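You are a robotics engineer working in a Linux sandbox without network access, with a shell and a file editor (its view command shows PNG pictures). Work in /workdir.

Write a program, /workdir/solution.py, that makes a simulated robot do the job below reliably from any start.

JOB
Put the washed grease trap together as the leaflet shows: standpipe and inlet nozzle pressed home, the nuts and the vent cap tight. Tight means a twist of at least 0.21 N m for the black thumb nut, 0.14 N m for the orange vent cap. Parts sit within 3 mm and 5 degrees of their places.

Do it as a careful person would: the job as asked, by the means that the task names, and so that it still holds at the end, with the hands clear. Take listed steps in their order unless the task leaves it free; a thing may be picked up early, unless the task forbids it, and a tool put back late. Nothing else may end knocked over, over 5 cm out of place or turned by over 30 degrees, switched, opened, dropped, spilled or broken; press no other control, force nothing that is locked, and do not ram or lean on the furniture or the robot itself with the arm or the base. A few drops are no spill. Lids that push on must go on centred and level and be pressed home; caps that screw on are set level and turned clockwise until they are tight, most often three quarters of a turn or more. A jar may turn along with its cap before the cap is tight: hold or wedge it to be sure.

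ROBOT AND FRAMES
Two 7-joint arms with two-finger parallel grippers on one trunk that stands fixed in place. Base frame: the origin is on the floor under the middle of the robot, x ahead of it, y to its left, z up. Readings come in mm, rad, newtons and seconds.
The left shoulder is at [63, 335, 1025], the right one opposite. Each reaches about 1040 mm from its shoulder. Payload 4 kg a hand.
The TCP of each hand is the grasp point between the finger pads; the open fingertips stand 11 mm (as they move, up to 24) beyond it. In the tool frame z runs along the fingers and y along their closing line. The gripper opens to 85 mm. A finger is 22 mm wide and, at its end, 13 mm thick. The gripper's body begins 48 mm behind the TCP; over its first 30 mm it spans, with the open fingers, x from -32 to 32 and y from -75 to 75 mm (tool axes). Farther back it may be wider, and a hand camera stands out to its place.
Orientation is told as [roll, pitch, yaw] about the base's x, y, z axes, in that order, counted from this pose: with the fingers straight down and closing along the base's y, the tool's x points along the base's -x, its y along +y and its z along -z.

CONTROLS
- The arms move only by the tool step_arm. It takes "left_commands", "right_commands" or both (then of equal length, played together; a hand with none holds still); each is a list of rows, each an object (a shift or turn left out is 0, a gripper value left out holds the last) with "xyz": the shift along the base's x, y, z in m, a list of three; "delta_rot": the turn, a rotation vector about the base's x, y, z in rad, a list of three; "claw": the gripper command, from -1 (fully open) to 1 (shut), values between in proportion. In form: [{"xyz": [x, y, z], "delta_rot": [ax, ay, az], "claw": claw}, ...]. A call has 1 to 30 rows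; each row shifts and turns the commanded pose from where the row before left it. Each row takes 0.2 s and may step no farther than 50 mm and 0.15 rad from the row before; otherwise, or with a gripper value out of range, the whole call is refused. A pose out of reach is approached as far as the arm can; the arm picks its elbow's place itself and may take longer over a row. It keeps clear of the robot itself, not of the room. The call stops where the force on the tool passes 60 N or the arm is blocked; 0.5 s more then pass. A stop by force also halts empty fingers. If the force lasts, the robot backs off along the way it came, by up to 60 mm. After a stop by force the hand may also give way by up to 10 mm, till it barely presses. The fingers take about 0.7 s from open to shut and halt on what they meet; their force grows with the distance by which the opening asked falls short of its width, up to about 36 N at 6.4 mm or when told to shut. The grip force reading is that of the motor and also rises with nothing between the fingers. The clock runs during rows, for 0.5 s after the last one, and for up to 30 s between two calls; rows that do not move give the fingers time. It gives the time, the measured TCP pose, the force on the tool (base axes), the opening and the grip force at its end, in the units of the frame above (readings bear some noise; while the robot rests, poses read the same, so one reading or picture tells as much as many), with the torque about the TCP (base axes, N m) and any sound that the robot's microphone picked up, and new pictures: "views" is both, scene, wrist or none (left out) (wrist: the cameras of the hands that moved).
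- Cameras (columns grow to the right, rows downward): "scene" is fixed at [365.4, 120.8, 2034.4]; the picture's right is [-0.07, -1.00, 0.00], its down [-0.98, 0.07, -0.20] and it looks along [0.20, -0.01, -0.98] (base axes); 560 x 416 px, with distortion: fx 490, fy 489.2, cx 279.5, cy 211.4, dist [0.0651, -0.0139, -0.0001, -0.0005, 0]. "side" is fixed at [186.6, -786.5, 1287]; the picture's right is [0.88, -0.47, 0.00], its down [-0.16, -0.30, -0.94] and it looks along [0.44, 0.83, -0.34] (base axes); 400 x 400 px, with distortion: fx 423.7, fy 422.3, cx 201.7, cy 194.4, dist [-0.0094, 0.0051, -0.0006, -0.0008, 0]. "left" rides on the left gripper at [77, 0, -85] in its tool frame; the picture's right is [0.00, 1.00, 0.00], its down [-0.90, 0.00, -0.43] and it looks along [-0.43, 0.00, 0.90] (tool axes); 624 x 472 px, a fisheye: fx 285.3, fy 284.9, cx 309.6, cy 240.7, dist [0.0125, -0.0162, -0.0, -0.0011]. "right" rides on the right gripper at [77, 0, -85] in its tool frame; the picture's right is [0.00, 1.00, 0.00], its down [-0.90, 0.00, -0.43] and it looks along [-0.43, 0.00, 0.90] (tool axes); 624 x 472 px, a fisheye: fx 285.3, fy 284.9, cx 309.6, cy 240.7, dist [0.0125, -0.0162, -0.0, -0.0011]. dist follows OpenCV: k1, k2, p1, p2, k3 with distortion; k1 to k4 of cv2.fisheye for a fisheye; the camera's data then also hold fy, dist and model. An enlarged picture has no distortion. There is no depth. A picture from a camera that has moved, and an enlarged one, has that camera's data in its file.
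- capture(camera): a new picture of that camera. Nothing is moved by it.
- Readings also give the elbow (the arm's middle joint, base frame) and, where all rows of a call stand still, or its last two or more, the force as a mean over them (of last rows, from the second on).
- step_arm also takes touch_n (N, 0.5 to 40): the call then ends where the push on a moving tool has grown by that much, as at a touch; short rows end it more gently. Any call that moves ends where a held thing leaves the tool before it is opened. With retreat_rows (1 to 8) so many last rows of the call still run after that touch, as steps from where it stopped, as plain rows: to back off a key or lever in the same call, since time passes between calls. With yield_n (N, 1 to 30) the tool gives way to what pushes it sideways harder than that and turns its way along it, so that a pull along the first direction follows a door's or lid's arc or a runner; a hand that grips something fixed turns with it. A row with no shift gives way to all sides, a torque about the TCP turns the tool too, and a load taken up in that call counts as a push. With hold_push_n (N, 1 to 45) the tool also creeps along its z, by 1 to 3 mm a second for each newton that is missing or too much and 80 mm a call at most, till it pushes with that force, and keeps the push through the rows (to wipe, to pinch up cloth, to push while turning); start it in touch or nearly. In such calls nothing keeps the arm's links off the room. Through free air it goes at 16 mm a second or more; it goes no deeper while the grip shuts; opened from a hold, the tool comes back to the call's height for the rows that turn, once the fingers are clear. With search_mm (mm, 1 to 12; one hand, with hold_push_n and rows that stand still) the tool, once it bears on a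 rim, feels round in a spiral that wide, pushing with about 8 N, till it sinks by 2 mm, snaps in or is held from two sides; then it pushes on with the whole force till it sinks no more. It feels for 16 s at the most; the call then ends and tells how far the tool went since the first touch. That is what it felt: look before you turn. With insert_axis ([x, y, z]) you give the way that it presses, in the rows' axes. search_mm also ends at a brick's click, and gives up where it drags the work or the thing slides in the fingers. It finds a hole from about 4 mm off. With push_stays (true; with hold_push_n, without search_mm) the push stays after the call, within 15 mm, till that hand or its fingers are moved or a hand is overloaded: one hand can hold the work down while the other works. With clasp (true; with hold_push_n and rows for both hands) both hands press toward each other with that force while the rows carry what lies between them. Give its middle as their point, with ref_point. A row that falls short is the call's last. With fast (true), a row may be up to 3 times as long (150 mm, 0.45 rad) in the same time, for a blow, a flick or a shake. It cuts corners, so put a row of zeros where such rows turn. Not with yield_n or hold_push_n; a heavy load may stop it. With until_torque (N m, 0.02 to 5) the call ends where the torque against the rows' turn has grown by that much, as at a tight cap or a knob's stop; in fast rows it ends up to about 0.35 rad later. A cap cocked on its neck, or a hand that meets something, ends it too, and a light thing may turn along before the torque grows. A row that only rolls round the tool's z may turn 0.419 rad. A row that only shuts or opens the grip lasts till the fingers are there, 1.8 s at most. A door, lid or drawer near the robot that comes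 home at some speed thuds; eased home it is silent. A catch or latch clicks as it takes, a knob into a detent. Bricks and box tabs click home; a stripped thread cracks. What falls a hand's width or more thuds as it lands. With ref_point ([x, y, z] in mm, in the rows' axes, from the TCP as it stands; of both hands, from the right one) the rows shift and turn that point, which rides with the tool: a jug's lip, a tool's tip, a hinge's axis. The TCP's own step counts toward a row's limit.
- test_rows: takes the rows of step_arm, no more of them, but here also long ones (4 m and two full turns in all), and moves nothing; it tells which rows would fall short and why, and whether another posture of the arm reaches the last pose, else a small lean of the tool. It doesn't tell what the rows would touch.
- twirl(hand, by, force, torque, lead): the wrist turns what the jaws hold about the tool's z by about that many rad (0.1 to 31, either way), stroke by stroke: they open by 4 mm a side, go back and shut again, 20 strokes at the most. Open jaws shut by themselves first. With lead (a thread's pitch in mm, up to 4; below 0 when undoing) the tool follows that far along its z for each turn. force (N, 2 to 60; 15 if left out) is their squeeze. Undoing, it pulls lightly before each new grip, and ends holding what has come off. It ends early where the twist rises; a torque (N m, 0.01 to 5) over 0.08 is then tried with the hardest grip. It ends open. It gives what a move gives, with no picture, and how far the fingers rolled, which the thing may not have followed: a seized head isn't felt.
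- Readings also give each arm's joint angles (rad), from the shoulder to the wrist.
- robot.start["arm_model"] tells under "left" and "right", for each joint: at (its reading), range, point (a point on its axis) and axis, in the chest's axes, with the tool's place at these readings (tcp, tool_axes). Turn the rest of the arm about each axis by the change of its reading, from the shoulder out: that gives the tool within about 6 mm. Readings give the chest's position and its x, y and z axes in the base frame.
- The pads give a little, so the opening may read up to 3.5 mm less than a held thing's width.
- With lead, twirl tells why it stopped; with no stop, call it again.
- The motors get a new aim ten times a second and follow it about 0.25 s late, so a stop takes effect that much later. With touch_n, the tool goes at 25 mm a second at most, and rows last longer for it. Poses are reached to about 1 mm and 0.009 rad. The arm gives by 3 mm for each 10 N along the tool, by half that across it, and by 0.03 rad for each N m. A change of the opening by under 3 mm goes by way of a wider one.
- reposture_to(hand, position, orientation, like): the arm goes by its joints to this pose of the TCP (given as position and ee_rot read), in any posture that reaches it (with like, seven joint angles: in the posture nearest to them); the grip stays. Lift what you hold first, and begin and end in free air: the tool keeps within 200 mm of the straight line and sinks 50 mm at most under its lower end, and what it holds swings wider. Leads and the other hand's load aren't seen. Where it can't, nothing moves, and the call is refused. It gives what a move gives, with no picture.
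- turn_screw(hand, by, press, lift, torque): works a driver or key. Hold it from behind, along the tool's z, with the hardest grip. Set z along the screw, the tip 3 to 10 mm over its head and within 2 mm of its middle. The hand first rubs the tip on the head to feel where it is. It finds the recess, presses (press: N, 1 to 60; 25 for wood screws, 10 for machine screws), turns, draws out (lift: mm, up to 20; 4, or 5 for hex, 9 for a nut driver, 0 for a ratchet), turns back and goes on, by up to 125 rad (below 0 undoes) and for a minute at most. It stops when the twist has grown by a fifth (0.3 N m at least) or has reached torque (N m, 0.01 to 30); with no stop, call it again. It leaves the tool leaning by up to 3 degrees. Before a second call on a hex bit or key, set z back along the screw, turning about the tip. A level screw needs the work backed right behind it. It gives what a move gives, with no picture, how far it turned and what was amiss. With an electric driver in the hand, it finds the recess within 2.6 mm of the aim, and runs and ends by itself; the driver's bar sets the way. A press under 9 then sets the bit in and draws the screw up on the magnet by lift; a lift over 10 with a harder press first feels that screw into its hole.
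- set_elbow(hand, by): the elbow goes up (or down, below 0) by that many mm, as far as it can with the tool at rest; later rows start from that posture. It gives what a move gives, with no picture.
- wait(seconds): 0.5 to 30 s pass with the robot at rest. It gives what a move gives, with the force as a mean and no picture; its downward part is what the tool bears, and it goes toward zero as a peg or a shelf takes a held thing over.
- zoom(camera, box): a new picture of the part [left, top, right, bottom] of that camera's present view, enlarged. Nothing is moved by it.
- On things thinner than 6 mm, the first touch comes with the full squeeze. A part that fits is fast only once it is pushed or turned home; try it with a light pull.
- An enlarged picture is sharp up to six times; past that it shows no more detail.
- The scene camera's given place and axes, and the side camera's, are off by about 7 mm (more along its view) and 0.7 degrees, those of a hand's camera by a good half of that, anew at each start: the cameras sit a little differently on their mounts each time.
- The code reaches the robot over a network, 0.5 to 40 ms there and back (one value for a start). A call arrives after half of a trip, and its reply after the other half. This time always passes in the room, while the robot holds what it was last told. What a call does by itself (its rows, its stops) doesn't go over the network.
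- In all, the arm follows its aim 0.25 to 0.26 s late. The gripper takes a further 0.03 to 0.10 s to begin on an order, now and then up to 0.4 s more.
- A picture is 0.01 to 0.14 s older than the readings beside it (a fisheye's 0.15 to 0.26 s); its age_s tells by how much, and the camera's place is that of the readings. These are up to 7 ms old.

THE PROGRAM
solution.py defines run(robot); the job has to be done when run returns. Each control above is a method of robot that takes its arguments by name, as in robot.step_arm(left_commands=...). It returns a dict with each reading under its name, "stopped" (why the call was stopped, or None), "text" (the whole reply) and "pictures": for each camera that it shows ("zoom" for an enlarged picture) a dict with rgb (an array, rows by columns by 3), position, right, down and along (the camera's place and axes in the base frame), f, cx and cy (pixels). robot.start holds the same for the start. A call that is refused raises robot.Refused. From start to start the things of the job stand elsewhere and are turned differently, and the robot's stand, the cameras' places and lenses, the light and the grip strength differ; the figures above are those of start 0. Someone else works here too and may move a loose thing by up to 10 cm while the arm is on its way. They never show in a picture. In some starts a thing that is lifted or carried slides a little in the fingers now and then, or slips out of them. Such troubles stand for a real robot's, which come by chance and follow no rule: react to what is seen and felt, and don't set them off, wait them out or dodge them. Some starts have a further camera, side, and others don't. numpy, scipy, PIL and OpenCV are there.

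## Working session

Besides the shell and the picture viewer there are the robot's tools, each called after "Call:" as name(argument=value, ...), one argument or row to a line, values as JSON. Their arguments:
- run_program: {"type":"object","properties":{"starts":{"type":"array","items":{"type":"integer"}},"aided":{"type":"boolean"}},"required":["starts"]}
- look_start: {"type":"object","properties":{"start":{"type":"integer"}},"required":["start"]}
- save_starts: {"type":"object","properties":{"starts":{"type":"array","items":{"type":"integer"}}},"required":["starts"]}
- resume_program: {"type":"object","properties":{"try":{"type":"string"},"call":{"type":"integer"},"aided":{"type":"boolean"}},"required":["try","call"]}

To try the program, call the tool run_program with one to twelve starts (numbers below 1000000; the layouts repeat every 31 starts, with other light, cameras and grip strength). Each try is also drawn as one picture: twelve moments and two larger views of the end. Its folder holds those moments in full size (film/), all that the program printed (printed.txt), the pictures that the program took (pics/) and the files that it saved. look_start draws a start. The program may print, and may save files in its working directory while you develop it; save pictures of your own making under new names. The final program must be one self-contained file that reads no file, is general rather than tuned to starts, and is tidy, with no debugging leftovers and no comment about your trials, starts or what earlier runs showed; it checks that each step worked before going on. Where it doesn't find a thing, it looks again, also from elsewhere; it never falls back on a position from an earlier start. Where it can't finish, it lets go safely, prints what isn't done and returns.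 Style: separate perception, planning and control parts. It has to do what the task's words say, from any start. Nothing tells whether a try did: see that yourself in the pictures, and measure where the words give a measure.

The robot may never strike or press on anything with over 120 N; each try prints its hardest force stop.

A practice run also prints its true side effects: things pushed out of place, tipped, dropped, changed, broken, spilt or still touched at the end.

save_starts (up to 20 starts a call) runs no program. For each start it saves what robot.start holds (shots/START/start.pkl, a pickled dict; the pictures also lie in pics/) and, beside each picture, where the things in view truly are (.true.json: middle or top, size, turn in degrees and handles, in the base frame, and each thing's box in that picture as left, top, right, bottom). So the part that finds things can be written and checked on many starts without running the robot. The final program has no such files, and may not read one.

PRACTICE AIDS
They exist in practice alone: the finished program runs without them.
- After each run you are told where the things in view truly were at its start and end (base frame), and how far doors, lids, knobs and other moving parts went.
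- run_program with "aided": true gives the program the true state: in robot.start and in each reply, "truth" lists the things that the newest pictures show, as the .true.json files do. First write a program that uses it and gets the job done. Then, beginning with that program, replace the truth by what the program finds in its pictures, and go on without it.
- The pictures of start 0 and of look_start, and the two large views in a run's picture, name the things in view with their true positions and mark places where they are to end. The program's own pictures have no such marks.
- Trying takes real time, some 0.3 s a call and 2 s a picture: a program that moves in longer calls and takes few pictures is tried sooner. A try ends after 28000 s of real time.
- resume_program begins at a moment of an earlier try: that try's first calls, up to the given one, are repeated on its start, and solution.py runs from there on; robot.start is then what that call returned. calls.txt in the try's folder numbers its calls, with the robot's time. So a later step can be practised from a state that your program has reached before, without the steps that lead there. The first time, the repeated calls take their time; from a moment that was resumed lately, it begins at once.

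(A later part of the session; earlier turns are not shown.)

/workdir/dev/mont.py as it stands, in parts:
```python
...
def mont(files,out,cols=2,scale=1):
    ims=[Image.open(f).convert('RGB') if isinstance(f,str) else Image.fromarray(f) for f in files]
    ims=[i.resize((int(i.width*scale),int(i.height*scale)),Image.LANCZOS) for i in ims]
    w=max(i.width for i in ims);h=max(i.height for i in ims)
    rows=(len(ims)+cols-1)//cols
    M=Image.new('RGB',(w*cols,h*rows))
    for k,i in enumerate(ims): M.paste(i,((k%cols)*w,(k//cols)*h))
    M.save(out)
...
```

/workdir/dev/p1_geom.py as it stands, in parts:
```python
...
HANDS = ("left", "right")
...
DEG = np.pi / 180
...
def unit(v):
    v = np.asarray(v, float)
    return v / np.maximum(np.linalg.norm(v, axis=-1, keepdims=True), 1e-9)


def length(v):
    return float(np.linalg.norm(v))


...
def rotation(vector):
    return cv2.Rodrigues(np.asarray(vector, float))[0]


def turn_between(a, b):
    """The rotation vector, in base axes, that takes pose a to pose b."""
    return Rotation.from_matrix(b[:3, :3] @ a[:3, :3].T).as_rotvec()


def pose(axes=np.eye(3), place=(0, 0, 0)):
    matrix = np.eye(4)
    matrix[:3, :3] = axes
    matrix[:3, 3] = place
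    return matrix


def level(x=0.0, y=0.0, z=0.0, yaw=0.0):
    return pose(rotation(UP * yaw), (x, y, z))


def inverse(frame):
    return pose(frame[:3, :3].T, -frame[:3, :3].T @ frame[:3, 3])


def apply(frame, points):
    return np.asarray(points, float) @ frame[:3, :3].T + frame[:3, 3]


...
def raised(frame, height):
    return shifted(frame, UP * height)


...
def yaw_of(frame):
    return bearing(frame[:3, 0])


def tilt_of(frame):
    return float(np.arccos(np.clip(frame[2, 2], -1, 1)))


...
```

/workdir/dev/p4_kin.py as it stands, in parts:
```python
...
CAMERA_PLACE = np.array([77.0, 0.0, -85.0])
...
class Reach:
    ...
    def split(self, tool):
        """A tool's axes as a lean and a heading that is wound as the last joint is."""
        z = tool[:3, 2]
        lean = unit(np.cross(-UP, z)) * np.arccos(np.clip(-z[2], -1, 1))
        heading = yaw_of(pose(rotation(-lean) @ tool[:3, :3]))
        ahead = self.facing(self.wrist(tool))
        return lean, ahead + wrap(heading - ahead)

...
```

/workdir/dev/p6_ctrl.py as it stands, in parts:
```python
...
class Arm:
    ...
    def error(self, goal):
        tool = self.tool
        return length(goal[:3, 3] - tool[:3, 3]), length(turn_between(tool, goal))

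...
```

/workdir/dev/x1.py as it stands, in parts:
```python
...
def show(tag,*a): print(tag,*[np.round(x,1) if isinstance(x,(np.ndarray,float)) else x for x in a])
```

View /workdir/v/a.png

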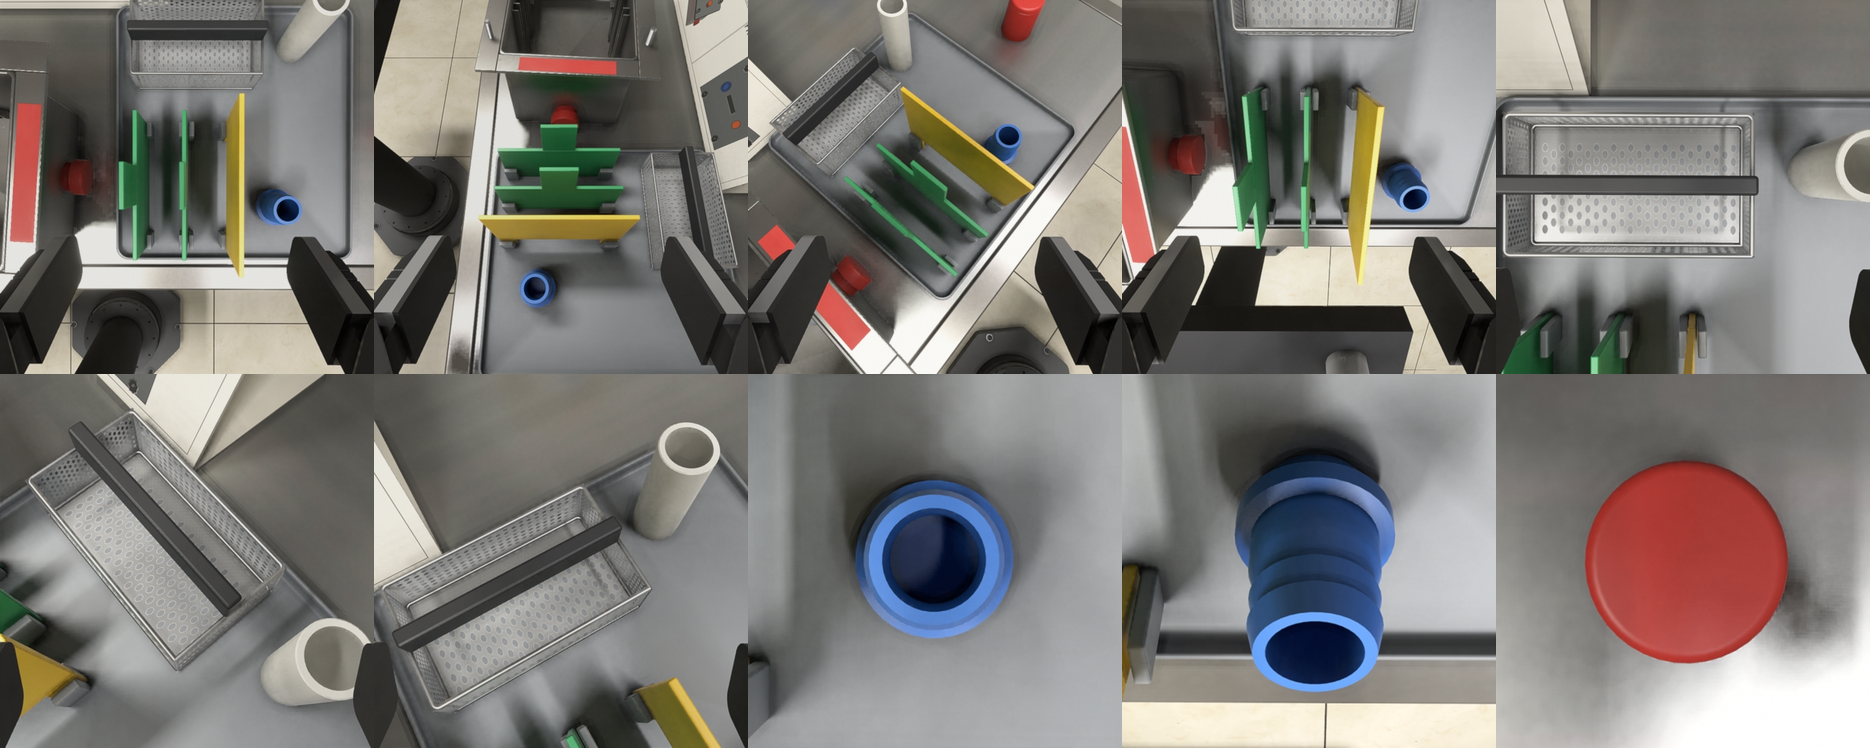

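```bash
cd /workdir; cat > dev/p2_shapes.py <<'E'
# ---------------------------------------------------------------------------
# Shapes. A part's frame lies in the middle of its foot, with z up. The tank's
# and the lid's x points to the outlet (red) end; a baffle's x is across it.
# ---------------------------------------------------------------------------

BENCH = 840.0
TRAY = BENCH + 4
FLANGE = 126.0
TANK_FLOOR = 3.0
SLOTS = (-34.0, 4.0, 42.0)
SPIGOT = 87.0
LEDGE = 52.0
BASKET_PLACE = -85.0
STUDS = [(x, y) for x in (-105.0, 105.0) for y in (-84.0, 84.0)]
STUD_TOP = 144.0
LID_PLATE = 5.0
INLET = -82.0
VENT = 87.0


@dataclass
class Solid:
    """A box, or an upright cylinder inscribed in that box."""

    frame: np.ndarray
    half: np.ndarray
    round: bool = False

    def at(self, frame):
        return Solid(frame @ self.frame, self.half, self.round)

    def corners(self):
        if self.round:
            angles = np.arange(40) * np.pi / 20
            plan = np.column_stack([np.cos(angles), np.sin(angles)])
        else:
            plan = np.array([[1, 1], [-1, 1], [-1, -1], [1, -1]])
        points = [np.column_stack([plan, np.full(len(plan), z)]) for z in (-1, 1)]
        return apply(self.frame, np.vstack(points) * self.half)

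    def skin(self, pitch=9.0):
        """Points spread over the surface."""
        counts = np.ceil(2 * self.half / pitch).astype(int) + 1
        grid = np.array(list(itertools.product(*[np.linspace(-1, 1, n) for n in counts])))
        grid = grid[np.abs(grid).max(axis=1) > 0.999]
        if self.round:
            square = np.abs(grid[:, :2]).max(axis=1, keepdims=True)
            grid[:, :2] = unit(grid[:, :2]) * square
        return apply(self.frame, grid * self.half)

    def distance(self, points):
        local = np.abs((points - self.frame[:3, 3]) @ self.frame[:3, :3])
        if self.round:
            radial = np.hypot(local[:, 0], local[:, 1]) - self.half[0]
            over = np.column_stack([radial, local[:, 2] - self.half[2]])
        else:
            over = local - self.half
        return np.linalg.norm(np.maximum(over, 0), axis=1) + np.minimum(over.max(axis=1), 0)

    def hides(self, eye, points):
        """Which points lie behind this solid's box, as seen from the eye."""
        axes = self.frame[:3, :3]
        start, way = (eye - self.frame[:3, 3]) @ axes, (points - eye) @ axes + 1e-9
        one, other = (-self.half - start) / way, (self.half - start) / way
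        enter = np.minimum(one, other).max(axis=1)
        leave = np.maximum(one, other).min(axis=1)
        return (enter < leave) & (enter > 0) & (enter < 0.995)


def box(x, y, z):
    low, high = np.array([sorted(x), sorted(y), sorted(z)], float).T
    return Solid(pose(place=(low + high) / 2), (high - low) / 2)


def cylinder(radius, z, x=0.0, y=0.0):
    half = np.array([radius, radius, (z[1] - z[0]) / 2])
    return Solid(level(x, y, (z[0] + z[1]) / 2), half, round=True)


@dataclass
class Piece:
    """A convex piece of a part, with the colour by which its outline shows."""

    solid: Solid
    colour: str
    mark: bool = False


@dataclass
class Kind:
    """How a kind of part looks, and the room that it takes."""

    name: str
    pieces: list
    height: float
    symmetry: int = 0
    bulk: list = field(default_factory=list)

    def __post_init__(self):
        self.bulk = self.bulk + [piece.solid for piece in self.pieces if not piece.mark]


def hole(radius, z, colour, x=0.0, y=0.0):
    return Piece(cylinder(radius, (z, z), x, y), colour, mark=True)


def tank_bulk():
    solids = [box((-128, 128), (-73, 73), (0, TANK_FLOOR)), cylinder(18, (10, 46), 140)]
    for side in (-1, 1):
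        solids += [box((-128, 128), (71 * side, 73 * side), (0, FLANGE)),
                   box((126 * side, 128 * side), (-73, 73), (0, FLANGE)),
                   box((-150, 150), (71 * side, 95 * side), (FLANGE - 4, FLANGE)),
                   box((126 * side, 150 * side), (-95, 95), (FLANGE - 4, FLANGE))]
    return solids + [cylinder(3, (FLANGE, STUD_TOP), x, y) for x, y in STUDS]


TANK = Kind("tank", [Piece(box((131, 148), (-50, 50), (FLANGE, FLANGE)), "red", mark=True),
                     Piece(box((-148, -131), (-50, 50), (FLANGE, FLANGE)), "blue", mark=True)],
            FLANGE, symmetry=1, bulk=tank_bulk())
GREEN = Kind("green baffle", [Piece(box((-2, 2), (-69, 69), (0, 80)), "green"),
                              Piece(box((-2, 2), (-20, 20), (70, 115)), "green")], 115, symmetry=2)
YELLOW = Kind("yellow baffle", [Piece(box((-2, 2), (-69, 69), (25, 115)), "yellow")], 115,
              symmetry=2, bulk=[box((-2, 2), (-69, 69), (0, 25))])
PIPE = Kind("standpipe", [Piece(cylinder(16, (0, 88)), "white"), hole(12.5, 88, "any")], 88)
BELL = Kind("siphon bell", [Piece(cylinder(22, (0, 51.5)), "red")], 52)
BASKET = Kind("strainer basket", [Piece(box((-4, 4), (-67, 67), (45, 63)), "black")], 63,
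              symmetry=2, bulk=[box((-39, 39), (-67.5, 67.5), (0, 45))])
LID = Kind("lid", [Piece(cylinder(20.5, (LID_PLATE, 16), INLET), "blue"),
                   Piece(box((-39, 39), (-8, 8), (LID_PLATE, 31)), "black")]
           + [hole(4, LID_PLATE, "hole", x, y) for x, y in STUDS], 31, symmetry=1,
           bulk=[box((-150, 150), (-95, 95), (0, LID_PLATE)), cylinder(4, (0, 20), VENT)])
NUT = Kind("thumb nut", [Piece(cylinder(14.3, (3, 17)), "black"), hole(3.3, 17, "any")], 17)
CAP = Kind("vent cap", [Piece(cylinder(15, (0, 19)), "orange")], 19)
NOZZLE = Kind("inlet nozzle", [Piece(cylinder(14, (0, 16)), "blue"),
                               Piece(cylinder(20, (16, 21)), "blue"),
                               Piece(cylinder(15, (20, 55)), "blue"), hole(11, 55, "black")], 55)


def fingertip(opening):
    """How far the fingertips stand beyond the TCP."""
    return np.sqrt(57.5 ** 2 - (opening / 2 - 5.5) ** 2) - 33


def finger_solids(opening):
    gap, tip = opening / 2, fingertip(opening)
    solids = []
    for side in (-1, 1):
        solids += [box((-11, 11), (gap * side, (gap + 13) * side), (tip - 38, tip)),
                   box((-14, 14), (gap * side, (gap + 21) * side), (tip - 46, tip - 30)),
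                   box((-20, 20), (gap * side, (gap + 32) * side), (tip - 60, tip - 42))]
    return solids


def hand_solids(opening):
    """The gripper and the wrist in the tool frame, without the camera."""
    knuckle = max(opening / 2 + 32, 62)
    return finger_solids(opening) + [box((-20, 20), (-knuckle, knuckle), (-90, -44)),
                                     box((-32, 32), (-42, 42), (-78, -48)),
                                     cylinder(42, (-150, -78)), cylinder(48, (-330, -150))]


CAMERA_BODY = box((30, 102), (-24, 24), (-150, -74))


E
cat > dev/p3_see.py <<'E'
# ---------------------------------------------------------------------------
# Perception
# ---------------------------------------------------------------------------

HUES = {"red": (0, 11), "orange": (23, 9), "yellow": (49, 11), "green": (140, 30),
        "blue": (216, 28)}
CAMERA_ERROR = np.array([4.0, 4.0, 6.0, 0.007, 0.007, 0.007])


def nudge(six):
    """A small shift and turn as a pose."""
    return pose(rotation(six[3:]), six[:3])


def white_balance(rgb):
    """Gains that make the steel and the tiles grey."""
    pixels = rgb[::3, ::3].reshape(-1, 3).astype(np.float32)
    pixels = pixels[(pixels.min(axis=1) > 45) & (pixels.max(axis=1) < 190)]
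    pixels = pixels[np.ptp(pixels, axis=1) < 0.25 * pixels.max(axis=1)]
    if len(pixels) < 200:
        return np.ones(3, np.float32)
    return 1 / np.median(pixels / pixels.mean(axis=1, keepdims=True), axis=0)


class Camera:
    """What is known of a camera beyond its given data: its colour cast and mounting error."""

    def __init__(self, picture=None):
        self.gains = np.ones(3, np.float32) if picture is None else white_balance(picture["rgb"])
        self.error = np.zeros(6)


class View:
    """A picture with its camera's geometry, and the solids that stand in its way."""

    def __init__(self, picture, camera, screens=()):
        self.data = picture
        self.camera = camera
        self.screens = list(screens)
        self.rgb = picture["rgb"].astype(np.float32) * camera.gains
        axes = np.column_stack([picture[name] for name in ("right", "down", "along")])
        self.given = pose(Rotation.from_matrix(axes).as_matrix(), picture["position"])
        self.channels = {}

    @property
    def frame(self):
        return self.given @ nudge(self.camera.error)

    @property
    def eye(self):
        return self.frame[:3, 3]

    def project(self, points, frame=None):
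        """The pixels of points; those behind the camera land far outside the picture."""
        frame = self.frame if frame is None else frame
        local = (np.asarray(points) - frame[:3, 3]) @ frame[:3, :3]
        depth = np.maximum(local[..., 2], 1e-3)
        x, y = local[..., 0] / depth, local[..., 1] / depth
        data = self.data
        if data.get("model") == "fisheye":
            radius = np.maximum(np.hypot(x, y), 1e-9)
            angle = np.arctan(radius)
            scale = angle * np.polyval([*data["dist"][::-1], 1], angle ** 2) / radius
            scale = np.where(angle < 1.08, scale, 100.0)
            x, y = x * scale, y * scale
        elif data.get("model") == "radial":
            k1, k2, p1, p2, k3 = data["dist"]
            r2 = np.minimum(x * x + y * y, 1.0)
            scale = 1 + r2 * (k1 + r2 * (k2 + r2 * k3))
            x, y = (x * scale + 2 * p1 * x * y + p2 * (r2 + 2 * x * x),
                    y * scale + p1 * (r2 + 2 * y * y) + 2 * p2 * x * y)
        return np.stack([data["cx"] + data["f"] * x,
                         data["cy"] + data.get("fy", data["f"]) * y], axis=-1)

    def contains(self, pixels, border=3):
        rows, columns = self.rgb.shape[:2]
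        return ((pixels > border) & (pixels < [columns - 1 - border, rows - 1 - border])).all(-1)

    def sees(self, points):
        seen = self.contains(self.project(points))
        eye = self.eye
        for solid in self.screens:
            seen &= ~solid.hides(eye, points)
        return seen

    def pixels_per_mm(self, point):
        return self.data["f"] / length(point - self.eye)

    def channel(self, colour):
        """An image that is high where that colour is; a clear step in it is about 0.5."""
        if colour not in self.channels:
            if colour in HUES:
                hue, saturation, value = cv2.split(cv2.cvtColor(self.rgb, cv2.COLOR_RGB2HSV))
                middle, spread = HUES[colour]
                off = ((hue - middle + 180) % 360 - 180) / spread
                image = saturation * value / (value + 20) * np.exp(-0.5 * off ** 4)
            elif colour == "white":
                image = np.log(self.rgb.min(axis=2) + 15)
            elif colour == "hole":
                image = -np.log(self.rgb[..., 0] + 15)
            else:
                image = -np.log(self.rgb.max(axis=2) + 15)
            self.channels[colour] = image.astype(np.float32)
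        return self.channels[colour]


@dataclass
class Outline:
    """Points along a part's outline in one view: in the part's frame, with their
    outward normals in the picture and the colours by which they show."""

    points: np.ndarray
    normals: np.ndarray
    colours: np.ndarray


def outline(view, kind, frame, spacing=2.5):
    """The visible outline of a part that lies at this pose."""
    pieces = []
    for piece in kind.pieces:
        corners = piece.solid.corners()
        pixels = np.clip(view.project(apply(frame, corners)), -1e5, 1e5).astype(np.float32)
        order = cv2.convexHull(pixels, returnPoints=False)[:, 0]
        pieces.append((piece, corners[order], pixels[order]))
    points, normals, colours = [np.zeros((0, 3))], [np.zeros((0, 2))], []
    from_above = apply(inverse(frame), view.eye)[2]
    for piece, loop, hull in pieces:
        if len(loop) < 3 or (piece.mark and from_above < loop[0, 2] + 5):
            continue
        sides = np.roll(loop, -1, axis=0) - loop
        ends = np.cumsum(np.linalg.norm(sides, axis=1))
        count = max(16, int(ends[-1] / spacing))
        run = (np.arange(count) + 0.5) * ends[-1] / count
        index = np.searchsorted(ends, run)
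        tangent = unit(sides[index])
        local = loop[index] + sides[index] - tangent * (ends[index] - run)[:, None]
        pixels = view.project(apply(frame, local))
        along = unit(view.project(apply(frame, local + 0.1 * tangent)) - pixels)
        normal = np.column_stack([along[:, 1], -along[:, 0]])
        if cv2.contourArea(hull, oriented=True) < 0:
            normal = -normal
        keep = view.sees(apply(frame, local))
        for other, other_loop, other_hull in pieces:
            lower = piece.mark and loop[0, 2] > other_loop[:, 2].max() - 1
            if other is not piece and not other.mark and not lower and len(other_hull) > 2:
                outside = pixels + 1.5 * normal
                keep &= [cv2.pointPolygonTest(other_hull, (float(u), float(v)), False) < 0
                         for u, v in outside]
        points.append(local[keep])
        normals.append(normal[keep])
        colours += [piece.colour] * int(keep.sum())
    return Outline(np.vstack(points), np.vstack(normals), np.array(colours))


def find_edges(view, line, frame, reach):
    """For each outline point, the best edge within reach (pixels) along its normal,
    and whether there is one."""
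    pixels = view.project(apply(frame, line.points))
    steps = np.arange(-reach - 2, reach + 2.01, 0.5)
    probes = pixels[:, None] + steps[:, None] * line.normals[:, None]
    fall = np.zeros(probes.shape[:2])
    for colour in set(line.colours):
        mine = line.colours == colour
        profile = map_coordinates(view.channel(colour), [probes[mine, :, 1], probes[mine, :, 0]],
                                  order=1, mode="nearest")
        slope = -2 * gaussian_filter1d(profile, 1.6, axis=1, order=1, mode="nearest")
        fall[mine] = np.abs(slope) if colour == "any" else slope
    liked = fall * (1 - 0.4 * (steps / (reach + 2)) ** 2)
    best = np.argmax(liked[:, 2:-2], axis=1) + 2
    before, peak, after = (fall[np.arange(len(best)), best + k] for k in (-1, 0, 1))
    fine = np.clip(0.25 * (before - after) / np.minimum(before - 2 * peak + after, -1e-6), -.5, .5)
    return pixels + (steps[best] + fine)[:, None] * line.normals, peak > 0.022


@dataclass
class Fit:
    """A pose found in pictures, the share of the visible outline that bears it out,
    and how many outline points were visible."""

    frame: np.ndarray
    support: float
    count: int

    def good(self, support=0.6, count=20):
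        return self.support >= support and self.count >= count


def match(views, kind, frame, reach_mm):
    """The edges that belong to a part's outline in each view."""
    matches = []
    for view in views:
        line = outline(view, kind, frame)
        if len(line.points):
            scale = view.pixels_per_mm(apply(frame, line.points.mean(axis=0)))
            edges, found = find_edges(view, line, frame, float(np.clip(reach_mm * scale, 2, 60)))
            matches.append((view, line, edges, found, scale))
    return matches


def misfit(matches, frame, camera_frame=lambda view: None):
    """How far, in mm, each found edge lies off the outline."""
    errors = [np.zeros(0)]
    for view, line, edges, found, scale in matches:
        pixels = view.project(apply(frame, line.points[found]), camera_frame(view))
        errors.append(((pixels - edges[found]) * line.normals[found]).sum(axis=1) / scale)
    return np.concatenate(errors)


def judged(views, kind, frame):
    matches = match(views, kind, frame, 2.0)
    count = sum(len(line.points) for _, line, *_ in matches)
    close = sum(int((np.abs(misfit([m], frame)) < max(1.1, 1.3 / m[4])).sum()) for m in matches)
    return Fit(frame, close / max(count, 1), count)


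def robust(errors, scale):
    """Errors weighed so that least squares on them shrugs off stray edges."""
    return np.sign(errors) * np.sqrt(np.log1p((errors / scale) ** 2))


def fit(views, kind, frame, freedom, reaches=(6, 3, 1.5, 1.0), pivot=None):
    """Refines a part's pose on its outline. Freedom gives how far it may be off along
    and about the pivot's axes; the pivot is the part's own frame if left out."""
    pivot = frame if pivot is None else pivot
    freedom = np.asarray(freedom, float)
    free = np.flatnonzero(freedom)
    held = inverse(pivot) @ frame

    def placed(values):
        six = np.zeros(6)
        six[free] = values * freedom[free]
        return pivot @ nudge(six) @ held

    values = np.zeros(len(free))
    for reach in reaches:
        matches = match(views, kind, placed(values), reach)
        values = least_squares(
            lambda v: np.concatenate([robust(misfit(matches, placed(v)), max(reach / 3, 0.4)), v]),
            values, diff_step=None, max_nfev=12).x
    return judged(views, kind, placed(values))


def calibrate(views, tank):
    """Finds the mounting errors of the views' cameras together with the tank's pose."""
    cameras = list({id(view.camera): view.camera for view in views}.values())

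    def unpack(values):
        errors = values[3:].reshape(-1, 6) * CAMERA_ERROR
        frame = tank @ level(values[0], values[1], 0, values[2] / 140)
        return frame, {id(camera): error for camera, error in zip(cameras, errors)}

    def residuals(values, matches, scale):
        frame, errors = unpack(values)
        off = misfit(matches, frame, lambda view: view.given @ nudge(errors[id(view.camera)]))
        return np.concatenate([robust(off, scale), values[3:]])

    values = np.concatenate([np.zeros(3)] + [camera.error / CAMERA_ERROR for camera in cameras])
    for reach in (12, 8, 5, 3, 1.5, 1.0):
        matches = match(views, TANK, unpack(values)[0], reach)
        values = least_squares(residuals, values, args=(matches, max(reach / 3, 0.4)),
                               max_nfev=20).x
        for camera in cameras:
            camera.error = unpack(values)[1][id(camera)]
    return judged(views, TANK, unpack(values)[0])


E
cat > dev/tools.py <<'E'
import sys,pickle,json,glob,time; sys.path[:0]=['/workdir','/workdir/dev']
import types,numpy as np,cv2,mont
S=types.ModuleType('S'); sys.modules['S']=S
exec(compile(''.join(open(f).read() for f in sorted(glob.glob('/workdir/dev/p[0-9]*.py'))),'S','exec'),S.__dict__)
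from S import *
np.set_printoptions(suppress=True,linewidth=170,precision=2)
def draw(view,items,crop=True,size=460,screens=False):
    im=view.data['rgb']; pts=[]
    for k,f in items:
        l=outline(view,k,f); pts.append(view.project(apply(f,l.points)))
    P=np.vstack(pts) if pts else np.zeros((0,2))
    if crop and len(P):
        c=(P.min(0)+P.max(0))/2; r=np.ptp(P,axis=0).max()/2*1.25+8
    else: c=np.array(im.shape[1::-1])/2; r=max(im.shape[:2])/2
    s=size/2/r; M=np.array([[s,0,size/2-s*c[0]],[0,s,size/2-s*c[1]]])
    o=cv2.warpAffine(im,M,(size,size),flags=cv2.INTER_CUBIC)
    for p in P: cv2.circle(o,tuple(np.round(M@[*p,1]).astype(int).tolist()),1,(255,0,255),-1)
    if screens:
        for b in view.screens:
            q=view.project(b.corners()); 
            if np.abs(q).max()<3000: cv2.polylines(o,[cv2.convexHull((np.c_[q,np.ones(len(q))]@M.T).astype(np.int32))],True,(0,255,255))
    return o
def desc(f):
    F=f.frame if hasattr(f,'support') else f
    return f"{F[:3,3]} yaw {yaw_of(F)/DEG:.2f} tilt {tilt_of(F)/DEG:.2f}"+(f" sup {f.support:.2f} n {f.count}" if hasattr(f,'support') else '')
E
cat > dev/m4.py <<'E'
from tools import *
cams={h:Camera() for h in HANDS}
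def load(n):
    L=pickle.load(open(f'runs/{n}_start1/log.pkl','rb'))
    return [View(l['pic'],cams[l['hand']],[s.at(l['pose'] if len(l['pose'])==4 else pose(l['pose'][1],l['pose'][0])) for s in hand_solids(85)]) for l in L]
V=load('006');W=load('005')
t=time.time()
for vs in (V[:6],W[:6],W[19:25],V[:6]+W[19:25]):
    f=calibrate(vs,level(603,12,840,-92*DEG)); print(desc(f),cams['left'].error*[1,1,1,57,57,57],cams['right'].error*[1,1,1,57,57,57],time.time()-t)
ims=[draw(V[0],[(TANK,f.frame)],False,screens=True)]
for k,vs,F,fr,sh in[(GREEN,V[6:10],level(582,-193,844,-90*DEG),[5,5,3,.0,.06,.05],[2]),(GREEN,V[6:10],level(582,-238,844,-90*DEG),[5,5,3,.0,.06,.05],[1]),(YELLOW,V[6:10],level(582,-283,844,-90*DEG),[5,5,3,0,.06,.05],[2]),
  (BASKET,V[10:13],level(732,-250,844,0),[5,5,3,0,0,.05],[0,2]),(PIPE,V[6:7]+V[8:9]+V[11:13],level(741,-361,844),[5,5,3,0,0,0],[3]),(NOZZLE,V[13:15]+V[7:9],level(558,-338,844),[5,5,3,0,0,0],[1]),(BELL,V[15:16]+V[8:9],level(654,-513,840),[5,5,3,0,0,0],[]),
  (LID,W[25:29],level(710,365,844,-90*DEG),[5,5,3,0,0,.05],[1]),(NUT,W[29:31],level(615,605,840),[5,5,3,0,0,0],[0,1]),(CAP,W[29:30],level(550,587,840),[5,5,3,0,0,0],[0])]:
    t=time.time();f=fit(vs,k,F,fr); print(k.name,desc(f),round(time.time()-t,2))
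    ims+=[draw(vs[i],[(k,f.frame)]) for i in sh]
mont.mont(ims,'v/a.png',4)
E
python3 dev/m4.py
```

```text
[600.01  15.33 840.  ] yaw -93.61 tilt 0.00 sup 0.98 n 1002 [0. 0. 0. 0. 0. 0.] [-0.42 -0.15  9.25 -0.21 -0.06 -0.02] 1.3973803520202637
[599.99  15.58 840.  ] yaw -94.13 tilt 0.00 sup 0.93 n 1048 [0. 0. 0. 0. 0. 0.] [ 0.38  0.67  9.27 -0.05 -0.25  0.49] 2.9090964794158936
[599.55  16.47 840.  ] yaw -93.36 tilt 0.00 sup 0.93 n 853 [ 3.97  3.27 -2.11 -0.29  0.12 -0.13] [ 0.38  0.67  9.27 -0.05 -0.25  0.49] 4.422657489776611
[599.73  15.94 840.  ] yaw -93.95 tilt 0.00 sup 0.89 n 1844 [ 4.67  2.76 -2.18 -0.36  0.08  0.3 ] [-0.15  1.83  9.4   0.14 -0.21  0.35] 6.3893022537231445
green baffle [ 582.37 -193.9   834.61] yaw -90.55 tilt 0.97 sup 0.64 n 767 0.54
green baffle [ 581.97 -240.08  835.53] yaw -90.56 tilt 1.65 sup 0.57 n 779 0.31
yellow baffle [ 581.97 -286.46  844.84] yaw -90.47 tilt 2.82 sup 0.96 n 740 0.45
strainer basket [ 731.96 -248.82  847.71] yaw -0.46 tilt 0.00 sup 0.78 n 359 0.22
standpipe [ 741.13 -362.29  843.28] yaw 0.00 tilt 0.00 sup 0.75 n 471 0.42
inlet nozzle [ 558.   -338.53  843.45] yaw 0.00 tilt 0.00 sup 0.82 n 379 0.63
siphon bell [ 652.68 -514.19  840.64] yaw 0.00 tilt 0.00 sup 0.88 n 117 0.14
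lid [710.76 365.08 844.81] yaw -90.37 tilt 0.00 sup 0.67 n 754 0.7
thumb nut [615.63 604.38 840.3 ] yaw 0.00 tilt 0.00 sup 0.84 n 126 0.18
vent cap [548.88 587.01 836.47] yaw 0.00 tilt 0.00 sup 0.87 n 52 0.12
```

View /workdir/v/a.png

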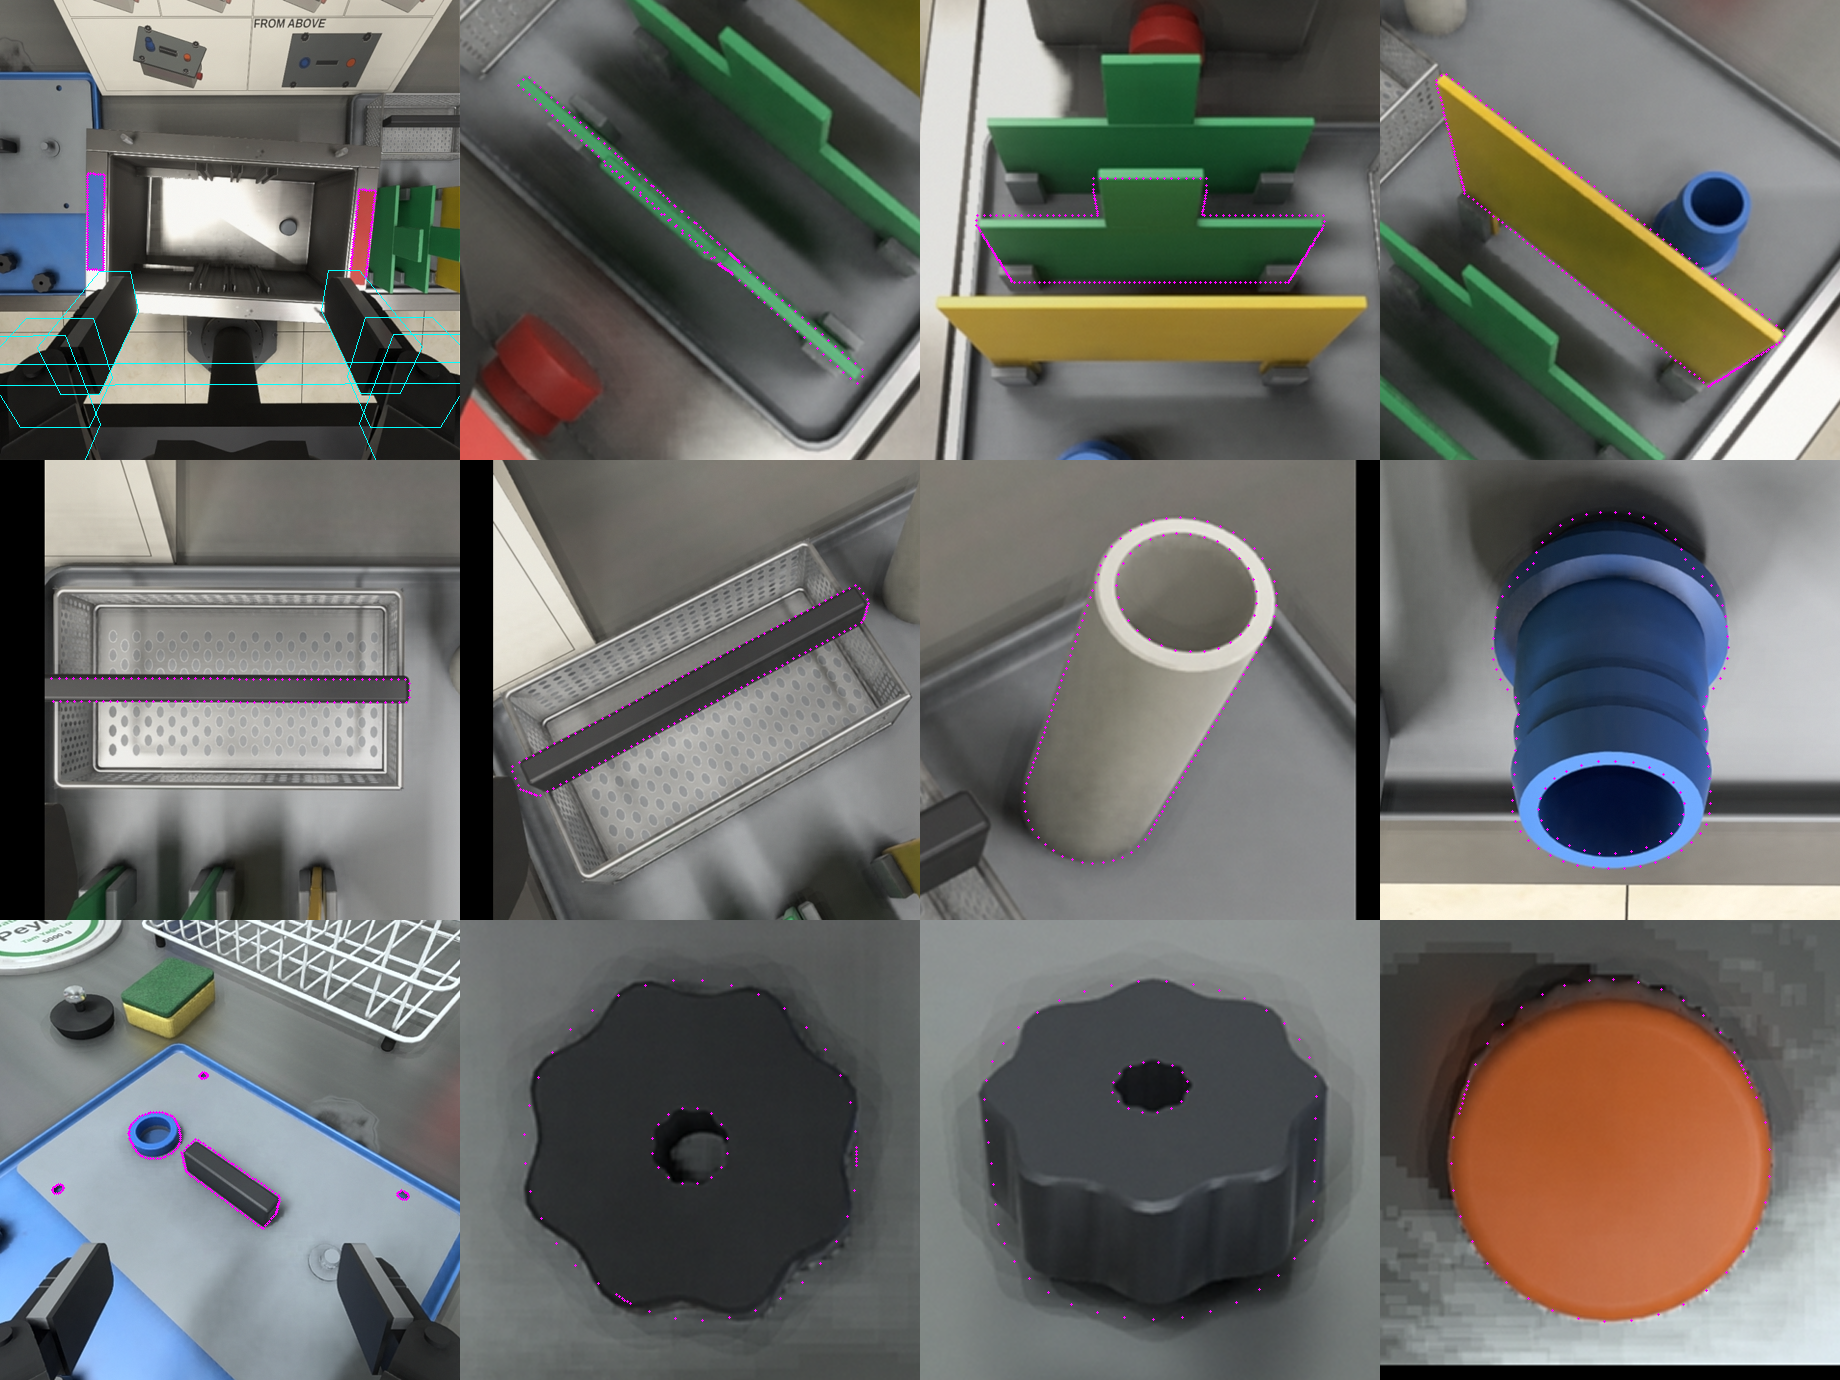

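```bash
cd /workdir
cat > dev/m5.py <<'E'
from tools import *
cams={h:Camera() for h in HANDS}
def load(n):
    L=pickle.load(open(f'runs/{n}_start1/log.pkl','rb'))
    return [View(l['pic'],cams[l['hand']],[s.at(l['pose'] if len(l['pose'])==4 else pose(l['pose'][1],l['pose'][0])) for s in hand_solids(85)]) for l in L],[l['pose'] if len(l['pose'])==4 else pose(l['pose'][1],l['pose'][0]) for l in L]
V,PV=load('006');W,PW=load('005')
vs=V[:6]+W[:6]+W[19:25]
f=calibrate(vs,level(600,16,840,-93.5*DEG)); print(desc(f),cams['left'].error*[1,1,1,57,57,57],cams['right'].error*[1,1,1,57,57,57])
for v,p in zip(vs,PV[:6]+PW[:6]+PW[19:25]):
    g=fit([v],TANK,f.frame,[5,5,5,0,0,.05],(3,1.5,1)); m=match([v],TANK,g.frame,1)
    g6=fit([v],TANK,f.frame,[5,5,5,.03,.03,.05],(3,1.5,1),pivot=raised(f.frame,126)); m6=match([v],TANK,g6.frame,1)
    rel=inverse(p)@v.given
    print(desc(g),'rms %.2f %.2f'%(np.median(abs(misfit(m,g.frame))),np.median(abs(misfit(m6,g6.frame)))),'tilt6 %.2f'%(tilt_of(g6.frame)/DEG),rel[:3,3],Rotation.from_matrix(rel[:3,:3]).as_rotvec()/DEG)
E
python3 dev/m5.py
```

```text
[599.79  15.79 840.  ] yaw -94.03 tilt 0.00 sup 0.90 n 2891 [ 4.8   2.74 -2.17 -0.36  0.08  0.36] [ 0.24  1.06  9.33  0.   -0.26  0.43]
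[599.73  15.92 840.12] yaw -94.13 tilt 0.00 sup 1.00 n 171 rms 0.20 0.20 tilt6 0.28 [ 77.27   0.57 -85.15] [-19.87 -19.92  88.34]
[599.91  15.72 840.05] yaw -94.04 tilt 0.00 sup 1.00 n 139 rms 0.32 0.28 tilt6 1.16 [ 77.26   0.75 -85.14] [-19.93 -19.84  88.3 ]
[599.66  15.68 839.93] yaw -94.03 tilt 0.00 sup 0.99 n 179 rms 0.12 0.11 tilt6 0.08 [ 77.53   0.03 -85.36] [-19.85 -19.94  88.38]
[599.69  15.22 839.95] yaw -94.22 tilt 0.00 sup 1.00 n 186 rms 0.34 0.34 tilt6 0.70 [ 76.34   0.68 -85.35] [-20.09 -19.95  88.37]
[599.34  15.08 839.84] yaw -94.19 tilt 0.00 sup 0.82 n 133 rms 0.28 0.30 tilt6 1.87 [ 76.24  -0.38 -85.05] [-20.12 -20.03  88.4 ]
[599.86  15.59 839.86] yaw -94.09 tilt 0.00 sup 0.96 n 186 rms 0.20 0.25 tilt6 0.79 [ 77.57  -0.16 -85.23] [-19.92 -20.06  88.33]
[599.98  15.9  839.89] yaw -94.12 tilt 0.00 sup 1.00 n 174 rms 0.24 0.20 tilt6 0.42 [ 77.49   0.85 -84.77] [-19.89 -19.95  88.42]
[599.82  15.18 840.03] yaw -94.10 tilt 0.00 sup 0.71 n 131 rms 0.30 0.19 tilt6 1.12 [ 77.21   0.87 -84.97] [-19.94 -19.85  88.37]
[599.77  15.79 839.79] yaw -94.00 tilt 0.00 sup 0.99 n 181 rms 0.15 0.14 tilt6 0.20 [ 77.6   -0.   -85.06] [-19.88 -20.01  88.38]
[599.42  15.41 839.85] yaw -94.16 tilt 0.00 sup 1.00 n 186 rms 0.39 0.29 tilt6 0.54 [ 76.15   0.42 -84.99] [-20.08 -19.93  88.36]
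[599.54  15.4  841.69] yaw -94.13 tilt 0.00 sup 0.78 n 186 rms 0.41 0.44 tilt6 0.24 [ 76.77  -0.86 -84.95] [-19.96 -20.14  88.33]
[599.25  15.33 841.85] yaw -94.11 tilt 0.00 sup 0.84 n 186 rms 0.48 0.30 tilt6 0.49 [ 77.38  -0.63 -85.23] [-19.95 -20.12  88.35]
[599.86  15.75 840.  ] yaw -93.86 tilt 0.00 sup 1.00 n 180 rms 0.23 0.22 tilt6 0.47 [ 76.96  -0.13 -84.79] [-19.9  -19.89  88.43]
[599.31  16.43 840.75] yaw -94.01 tilt 0.00 sup 0.89 n 133 rms 0.22 0.21 tilt6 1.58 [ 76.74  -0.03 -85.05] [-19.87 -19.91  88.43]
[598.53  16.85 841.17] yaw -93.82 tilt 0.00 sup 1.00 n 93 rms 0.27 0.28 tilt6 1.63 [ 76.57   0.01 -85.12] [-19.89 -20.04  88.41]
[600.2   15.93 840.04] yaw -93.84 tilt 0.00 sup 1.00 n 176 rms 0.12 0.11 tilt6 0.10 [ 76.82  -0.11 -84.92] [-20.01 -19.83  88.41]
[599.65  17.22 839.93] yaw -93.53 tilt 0.00 sup 0.75 n 179 rms 0.29 0.36 tilt6 0.88 [ 76.74  -0.16 -84.86] [-20.11 -19.95  88.37]
[598.44  19.98 842.15] yaw -93.76 tilt 0.00 sup 1.00 n 93 rms 0.29 0.14 tilt6 2.59 [ 76.87   0.01 -85.18] [-19.85 -19.95  88.49]
```

```bash
cd /workdir; python3 - <<'E'
s=open('dev/p3_see.py').read()
a=s.index("    liked = fall *"); b=s.index("@dataclass\nclass Fit")
s=s[:a]+'''    liked = fall * (1 - 0.4 * (steps / (reach + 2)) ** 2)
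    best = np.argmax(liked[:, 2:-2], axis=1) + 2
    edges = pixels + steps[best, None] * line.normals
    return sharpened(view, edges, line.normals), fall[np.arange(len(best)), best] > 0.022


def sharpened(view, edges, normals):
    """Moves rough edge points to where the picture itself changes fastest."""
    steps = np.arange(-4, 4.01, 0.5)
    probes = (edges[:, None] + steps[:, None] * normals[:, None]).astype(np.float32)
    profile = cv2.remap(view.rgb, probes[..., 0], probes[..., 1], cv2.INTER_LINEAR,
                        borderMode=cv2.BORDER_REPLICATE)
    slope = gaussian_filter1d(profile, 1.4, axis=1, order=1, mode="nearest")
    change = unit(profile[:, 11:14].mean(axis=1) - profile[:, 3:6].mean(axis=1))
    steep = (slope * change[:, None]).sum(axis=2)
    best = np.argmax(steep[:, 5:-5], axis=1) + 5
    before, peak, after = (steep[np.arange(len(best)), best + k] for k in (-1, 0, 1))
    fine = np.clip(0.25 * (before - after) / np.minimum(before - 2 * peak + after, -1e-6), -.5, .5)
    return edges + (steps[best] + fine)[:, None] * normals


'''+s[b:]
open('dev/p3_see.py','w').write(s)
E
cat > dev/m5.py <<'E'
from tools import *
def load(n,cams):
    L=pickle.load(open(f'runs/{n}_start1/log.pkl','rb'))
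    return [View(l['pic'],cams[l['hand']],[s.at(l['pose'] if len(l['pose'])==4 else pose(l['pose'][1],l['pose'][0])) for s in hand_solids(85)]) for l in L],[l['pose'] if len(l['pose'])==4 else pose(l['pose'][1],l['pose'][0]) for l in L]
M=pose(np.array([[0,1,0],[-.9028,0,-.43],[-.43,0,.9028]]).T,[77,0,-85]); M[:3,:3]=Rotation.from_matrix(M[:3,:3]).as_matrix()
for mode in (0,1):
  cams={h:Camera() for h in HANDS}
  V,PV=load('006',cams);W,PW=load('005',cams)
  vs=V[:6]+W[:6]+W[19:25]; ps=PV[:6]+PW[:6]+PW[19:25]
  for v,p in zip(vs,ps):
    if mode: v.given=p@M
    elif v in V or v in W[19:]: print('bias',(p@M)[:3,3]-v.given[:3,3],turn_between(v.given,p@M)/DEG)
  for sub in (vs[:6],vs[6:12],vs[:12],vs[12:]):
    f=calibrate(sub,level(600,16,840,-93.5*DEG)); print(mode,desc(f),sub[0].camera.error*[1,1,1,57,57,57],np.array([np.median(abs(misfit(match([v],TANK,f.frame,1),f.frame))) for v in sub]))
E
python3 dev/m5.py
```

```text
bias [-0.2   0.57 -0.24] [-0.02  0.1  -0.05]
bias [-0.49  0.59 -0.26] [ 0.02  0.14 -0.06]
bias [-0.3   0.41 -0.38] [0.02 0.11 0.02]
bias [-0.69  0.58 -0.44] [ 0.05  0.09 -0.  ]
bias [-0.46  0.71 -0.06] [0.01 0.14 0.03]
bias [-0.23  0.55 -0.22] [-0.04  0.09 -0.03]
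bias [-0.06 -0.12  0.21] [0.   0.1  0.03]
bias [ 0.18 -0.13  0.15] [0.01 0.11 0.02]
bias [-0.03 -0.45 -0.02] [0.01 0.09 0.03]
bias [0.19 0.04 0.12] [ 0.05  0.12 -0.02]
bias [-0.02  0.32  0.1 ] [ 0.02  0.12 -0.03]
bias [ 0.12 -0.18  0.  ] [0.03 0.14 0.03]
0 [599.78  15.44 840.  ] yaw -93.75 tilt 0.00 sup 0.96 n 996 [-0.76  1.04  9.37  0.04 -0.    0.15] [0.16 0.15 0.1  0.12 0.16 0.07]
0 [599.76  15.5  840.  ] yaw -93.75 tilt 0.00 sup 0.98 n 1043 [ 0.13  1.53  9.42  0.14 -0.17  0.08] [0.09 0.16 0.13 0.11 0.09 0.12]
0 [599.77  15.46 840.  ] yaw -93.65 tilt 0.00 sup 0.97 n 2038 [-0.32  1.33  9.42  0.1  -0.08  0.01] [0.13 0.21 0.14 0.12 0.17 0.05 0.09 0.19 0.16 0.14 0.13 0.13]
0 [599.16  16.3  840.  ] yaw -93.50 tilt 0.00 sup 0.98 n 848 [ 4.47  4.18 -2.03 -0.1   0.06  0.01] [0.13 0.2  0.07 0.15 0.08 0.36]
1 [598.72  15.94 840.  ] yaw -93.48 tilt 0.00 sup 0.96 n 994 [-0.24  1.31  9.15  0.03 -0.09 -0.17] [0.2  0.18 0.13 0.14 0.1  0.08]
1 [598.6   15.97 840.  ] yaw -93.64 tilt 0.00 sup 0.99 n 1038 [-0.31  1.23  9.33  0.   -0.09  0.01] [0.15 0.45 0.1  0.14 0.09 0.09]
1 [598.65  15.96 840.  ] yaw -93.65 tilt 0.00 sup 0.98 n 2037 [-0.16  1.22  9.24  0.   -0.11  0.  ] [0.19 0.18 0.15 0.17 0.12 0.18 0.14 0.4  0.22 0.19 0.13 0.05]
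1 [598.63  16.37 840.  ] yaw -93.53 tilt 0.00 sup 0.97 n 846 [ 4.48  4.61 -1.9  -0.08  0.05  0.04] [0.17 0.31 0.11 0.14 0.08 0.64]
```

```bash
cd /workdir; cat > dev/m6.py <<'E'
from tools import *
cams={h:Camera() for h in HANDS}
def load(n):
    L=pickle.load(open(f'runs/{n}_start1/log.pkl','rb')); out=[]
    for l in L:
        p=l['pose'] if len(l['pose'])==4 else pose(l['pose'][1],l['pose'][0])
        out.append(View(dict(l['pic'],position=apply(p,CAMERA_PLACE)),cams[l['hand']],[s.at(p) for s in hand_solids(85)]))
    return out
V=load('006');W=load('005')
f=calibrate(V[:6]+W[:6]+W[19:25],level(600,16,840,-93.5*DEG)); print(desc(f))
def dims(name,make,d,vs,F,fr):
    d=np.array(d,float)
    def score(d,F):
        k=Kind('',make(*d),0); m=match(vs,k,F,1.5); e=misfit(m,F); return np.mean(np.log1p((e/.5)**2))
    for st in (2,1,.5,.5,.25):
        g=fit(vs,Kind('',make(*d),0),F,fr,(3,1.5,1)); F=g.frame
        for i in range(len(d)):
            c=[d+np.eye(len(d))[i]*st*s for s in(0,-1,1,-2,2)]; d=c[int(np.argmin([score(x,F) for x in c]))]
    print(name,d,desc(g))
dims('green',lambda h,w,t:[Piece(box((-2,2),(-69,69),(0,h)),'green'),Piece(box((-2,2),(-w,w),(60,t)),'green')],[70,18,115],V[6:10],level(582,-238,844,-90*DEG),[5,5,0,0,.06,.05])
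dims('yellow',lambda h,w,t:[Piece(box((-2,2),(-w,w),(h,t)),'yellow')],[25,69,115],V[6:10],level(582,-285,844,-90*DEG),[5,5,0,0,.06,.05])
dims('basket',lambda a,b,c,d:[Piece(box((-a,a),(-b,b),(c,d)),'black')],[4,66,48,63],V[10:13]+V[8:9],level(732,-250,844,0),[5,5,0,0,0,.05])
dims('lid',lambda r,h,x,a,b,t,p,hr,sx,sy:[Piece(cylinder(r,(p,h),x),'blue'),Piece(box((-a,a),(-b,b),(p,t)),'black')]+[hole(hr,p,'hole',i*sx,j*sy) for i in(-1,1) for j in(-1,1)],[20.5,16,-82,39,8,31,5,4,105,84],W[25:29],level(710,365,844,-90*DEG),[5,5,0,0,0,.05])
dims('nozzle',lambda r0,r1,z0,z1,r2,r3,t:[Piece(cylinder(r0,(0,z0)),'blue'),Piece(cylinder(r1,(z0,z1)),'blue'),Piece(cylinder(r2,(z1,t-3)),'blue'),hole(r3,t,'black')],[14,20,16,21,15,11,55],V[13:15]+V[6:10],level(558,-338,844),[5,5,0,0,0,0])
dims('pipe',lambda r,t,b:[Piece(cylinder(r,(0,t)),'white'),hole(b,t,'any')],[16,88,12.5],V[8:9]+V[11:13],level(741,-361,844),[5,5,0,0,0,0])
dims('nut',lambda r,z,t,b:[Piece(cylinder(r,(z,t)),'black'),hole(b,t,'any')],[14.3,3,17,3.3],W[29:31],level(615,605,840),[5,5,0,0,0,0])
dims('bell',lambda r,t:[Piece(cylinder(r,(0,t)),'red')],[22,51.5],V[15:16]+V[8:9],level(654,-513,840),[5,5,0,0,0,0])
# leaflet corners from the scene pictures
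E
python3 dev/m6.py
```

```text
[599.18  16.06 840.  ] yaw -93.58 tilt 0.00 sup 0.98 n 2879
green [ 68.   18.  112.5] [ 582.37 -240.2   844.  ] yaw -90.20 tilt 2.09 sup 0.76 n 737
yellow [ 29.25  68.5  114.5 ] [ 582.08 -285.89  843.96] yaw -90.12 tilt 2.63 sup 0.97 n 724
basket [ 0.  60.  50.5 61. ] [ 732.59 -243.01  844.  ] yaw -0.12 tilt 0.00 sup 0.26 n 410
lid [ 20.    15.75 -83.25  39.5    7.    30.5    5.75   4.   105.    84.  ] [710.01 365.19 844.  ] yaw -90.09 tilt 0.00 sup 0.93 n 737
nozzle [12.75 20.   11.75 17.75 15.25 11.   54.25] [ 557.99 -338.22  844.  ] yaw 0.00 tilt 0.00 sup 0.93 n 555
pipe [16.  87.5 12.5] [ 741.42 -361.42  844.  ] yaw 0.00 tilt 0.00 sup 0.91 n 373
nut [14.3  4.  17.   3.3] [614.87 604.54 840.  ] yaw 0.00 tilt 0.00 sup 0.85 n 124
bell [22.   49.25] [ 653.77 -513.7   840.  ] yaw 0.00 tilt 0.00 sup 1.00 n 117
```

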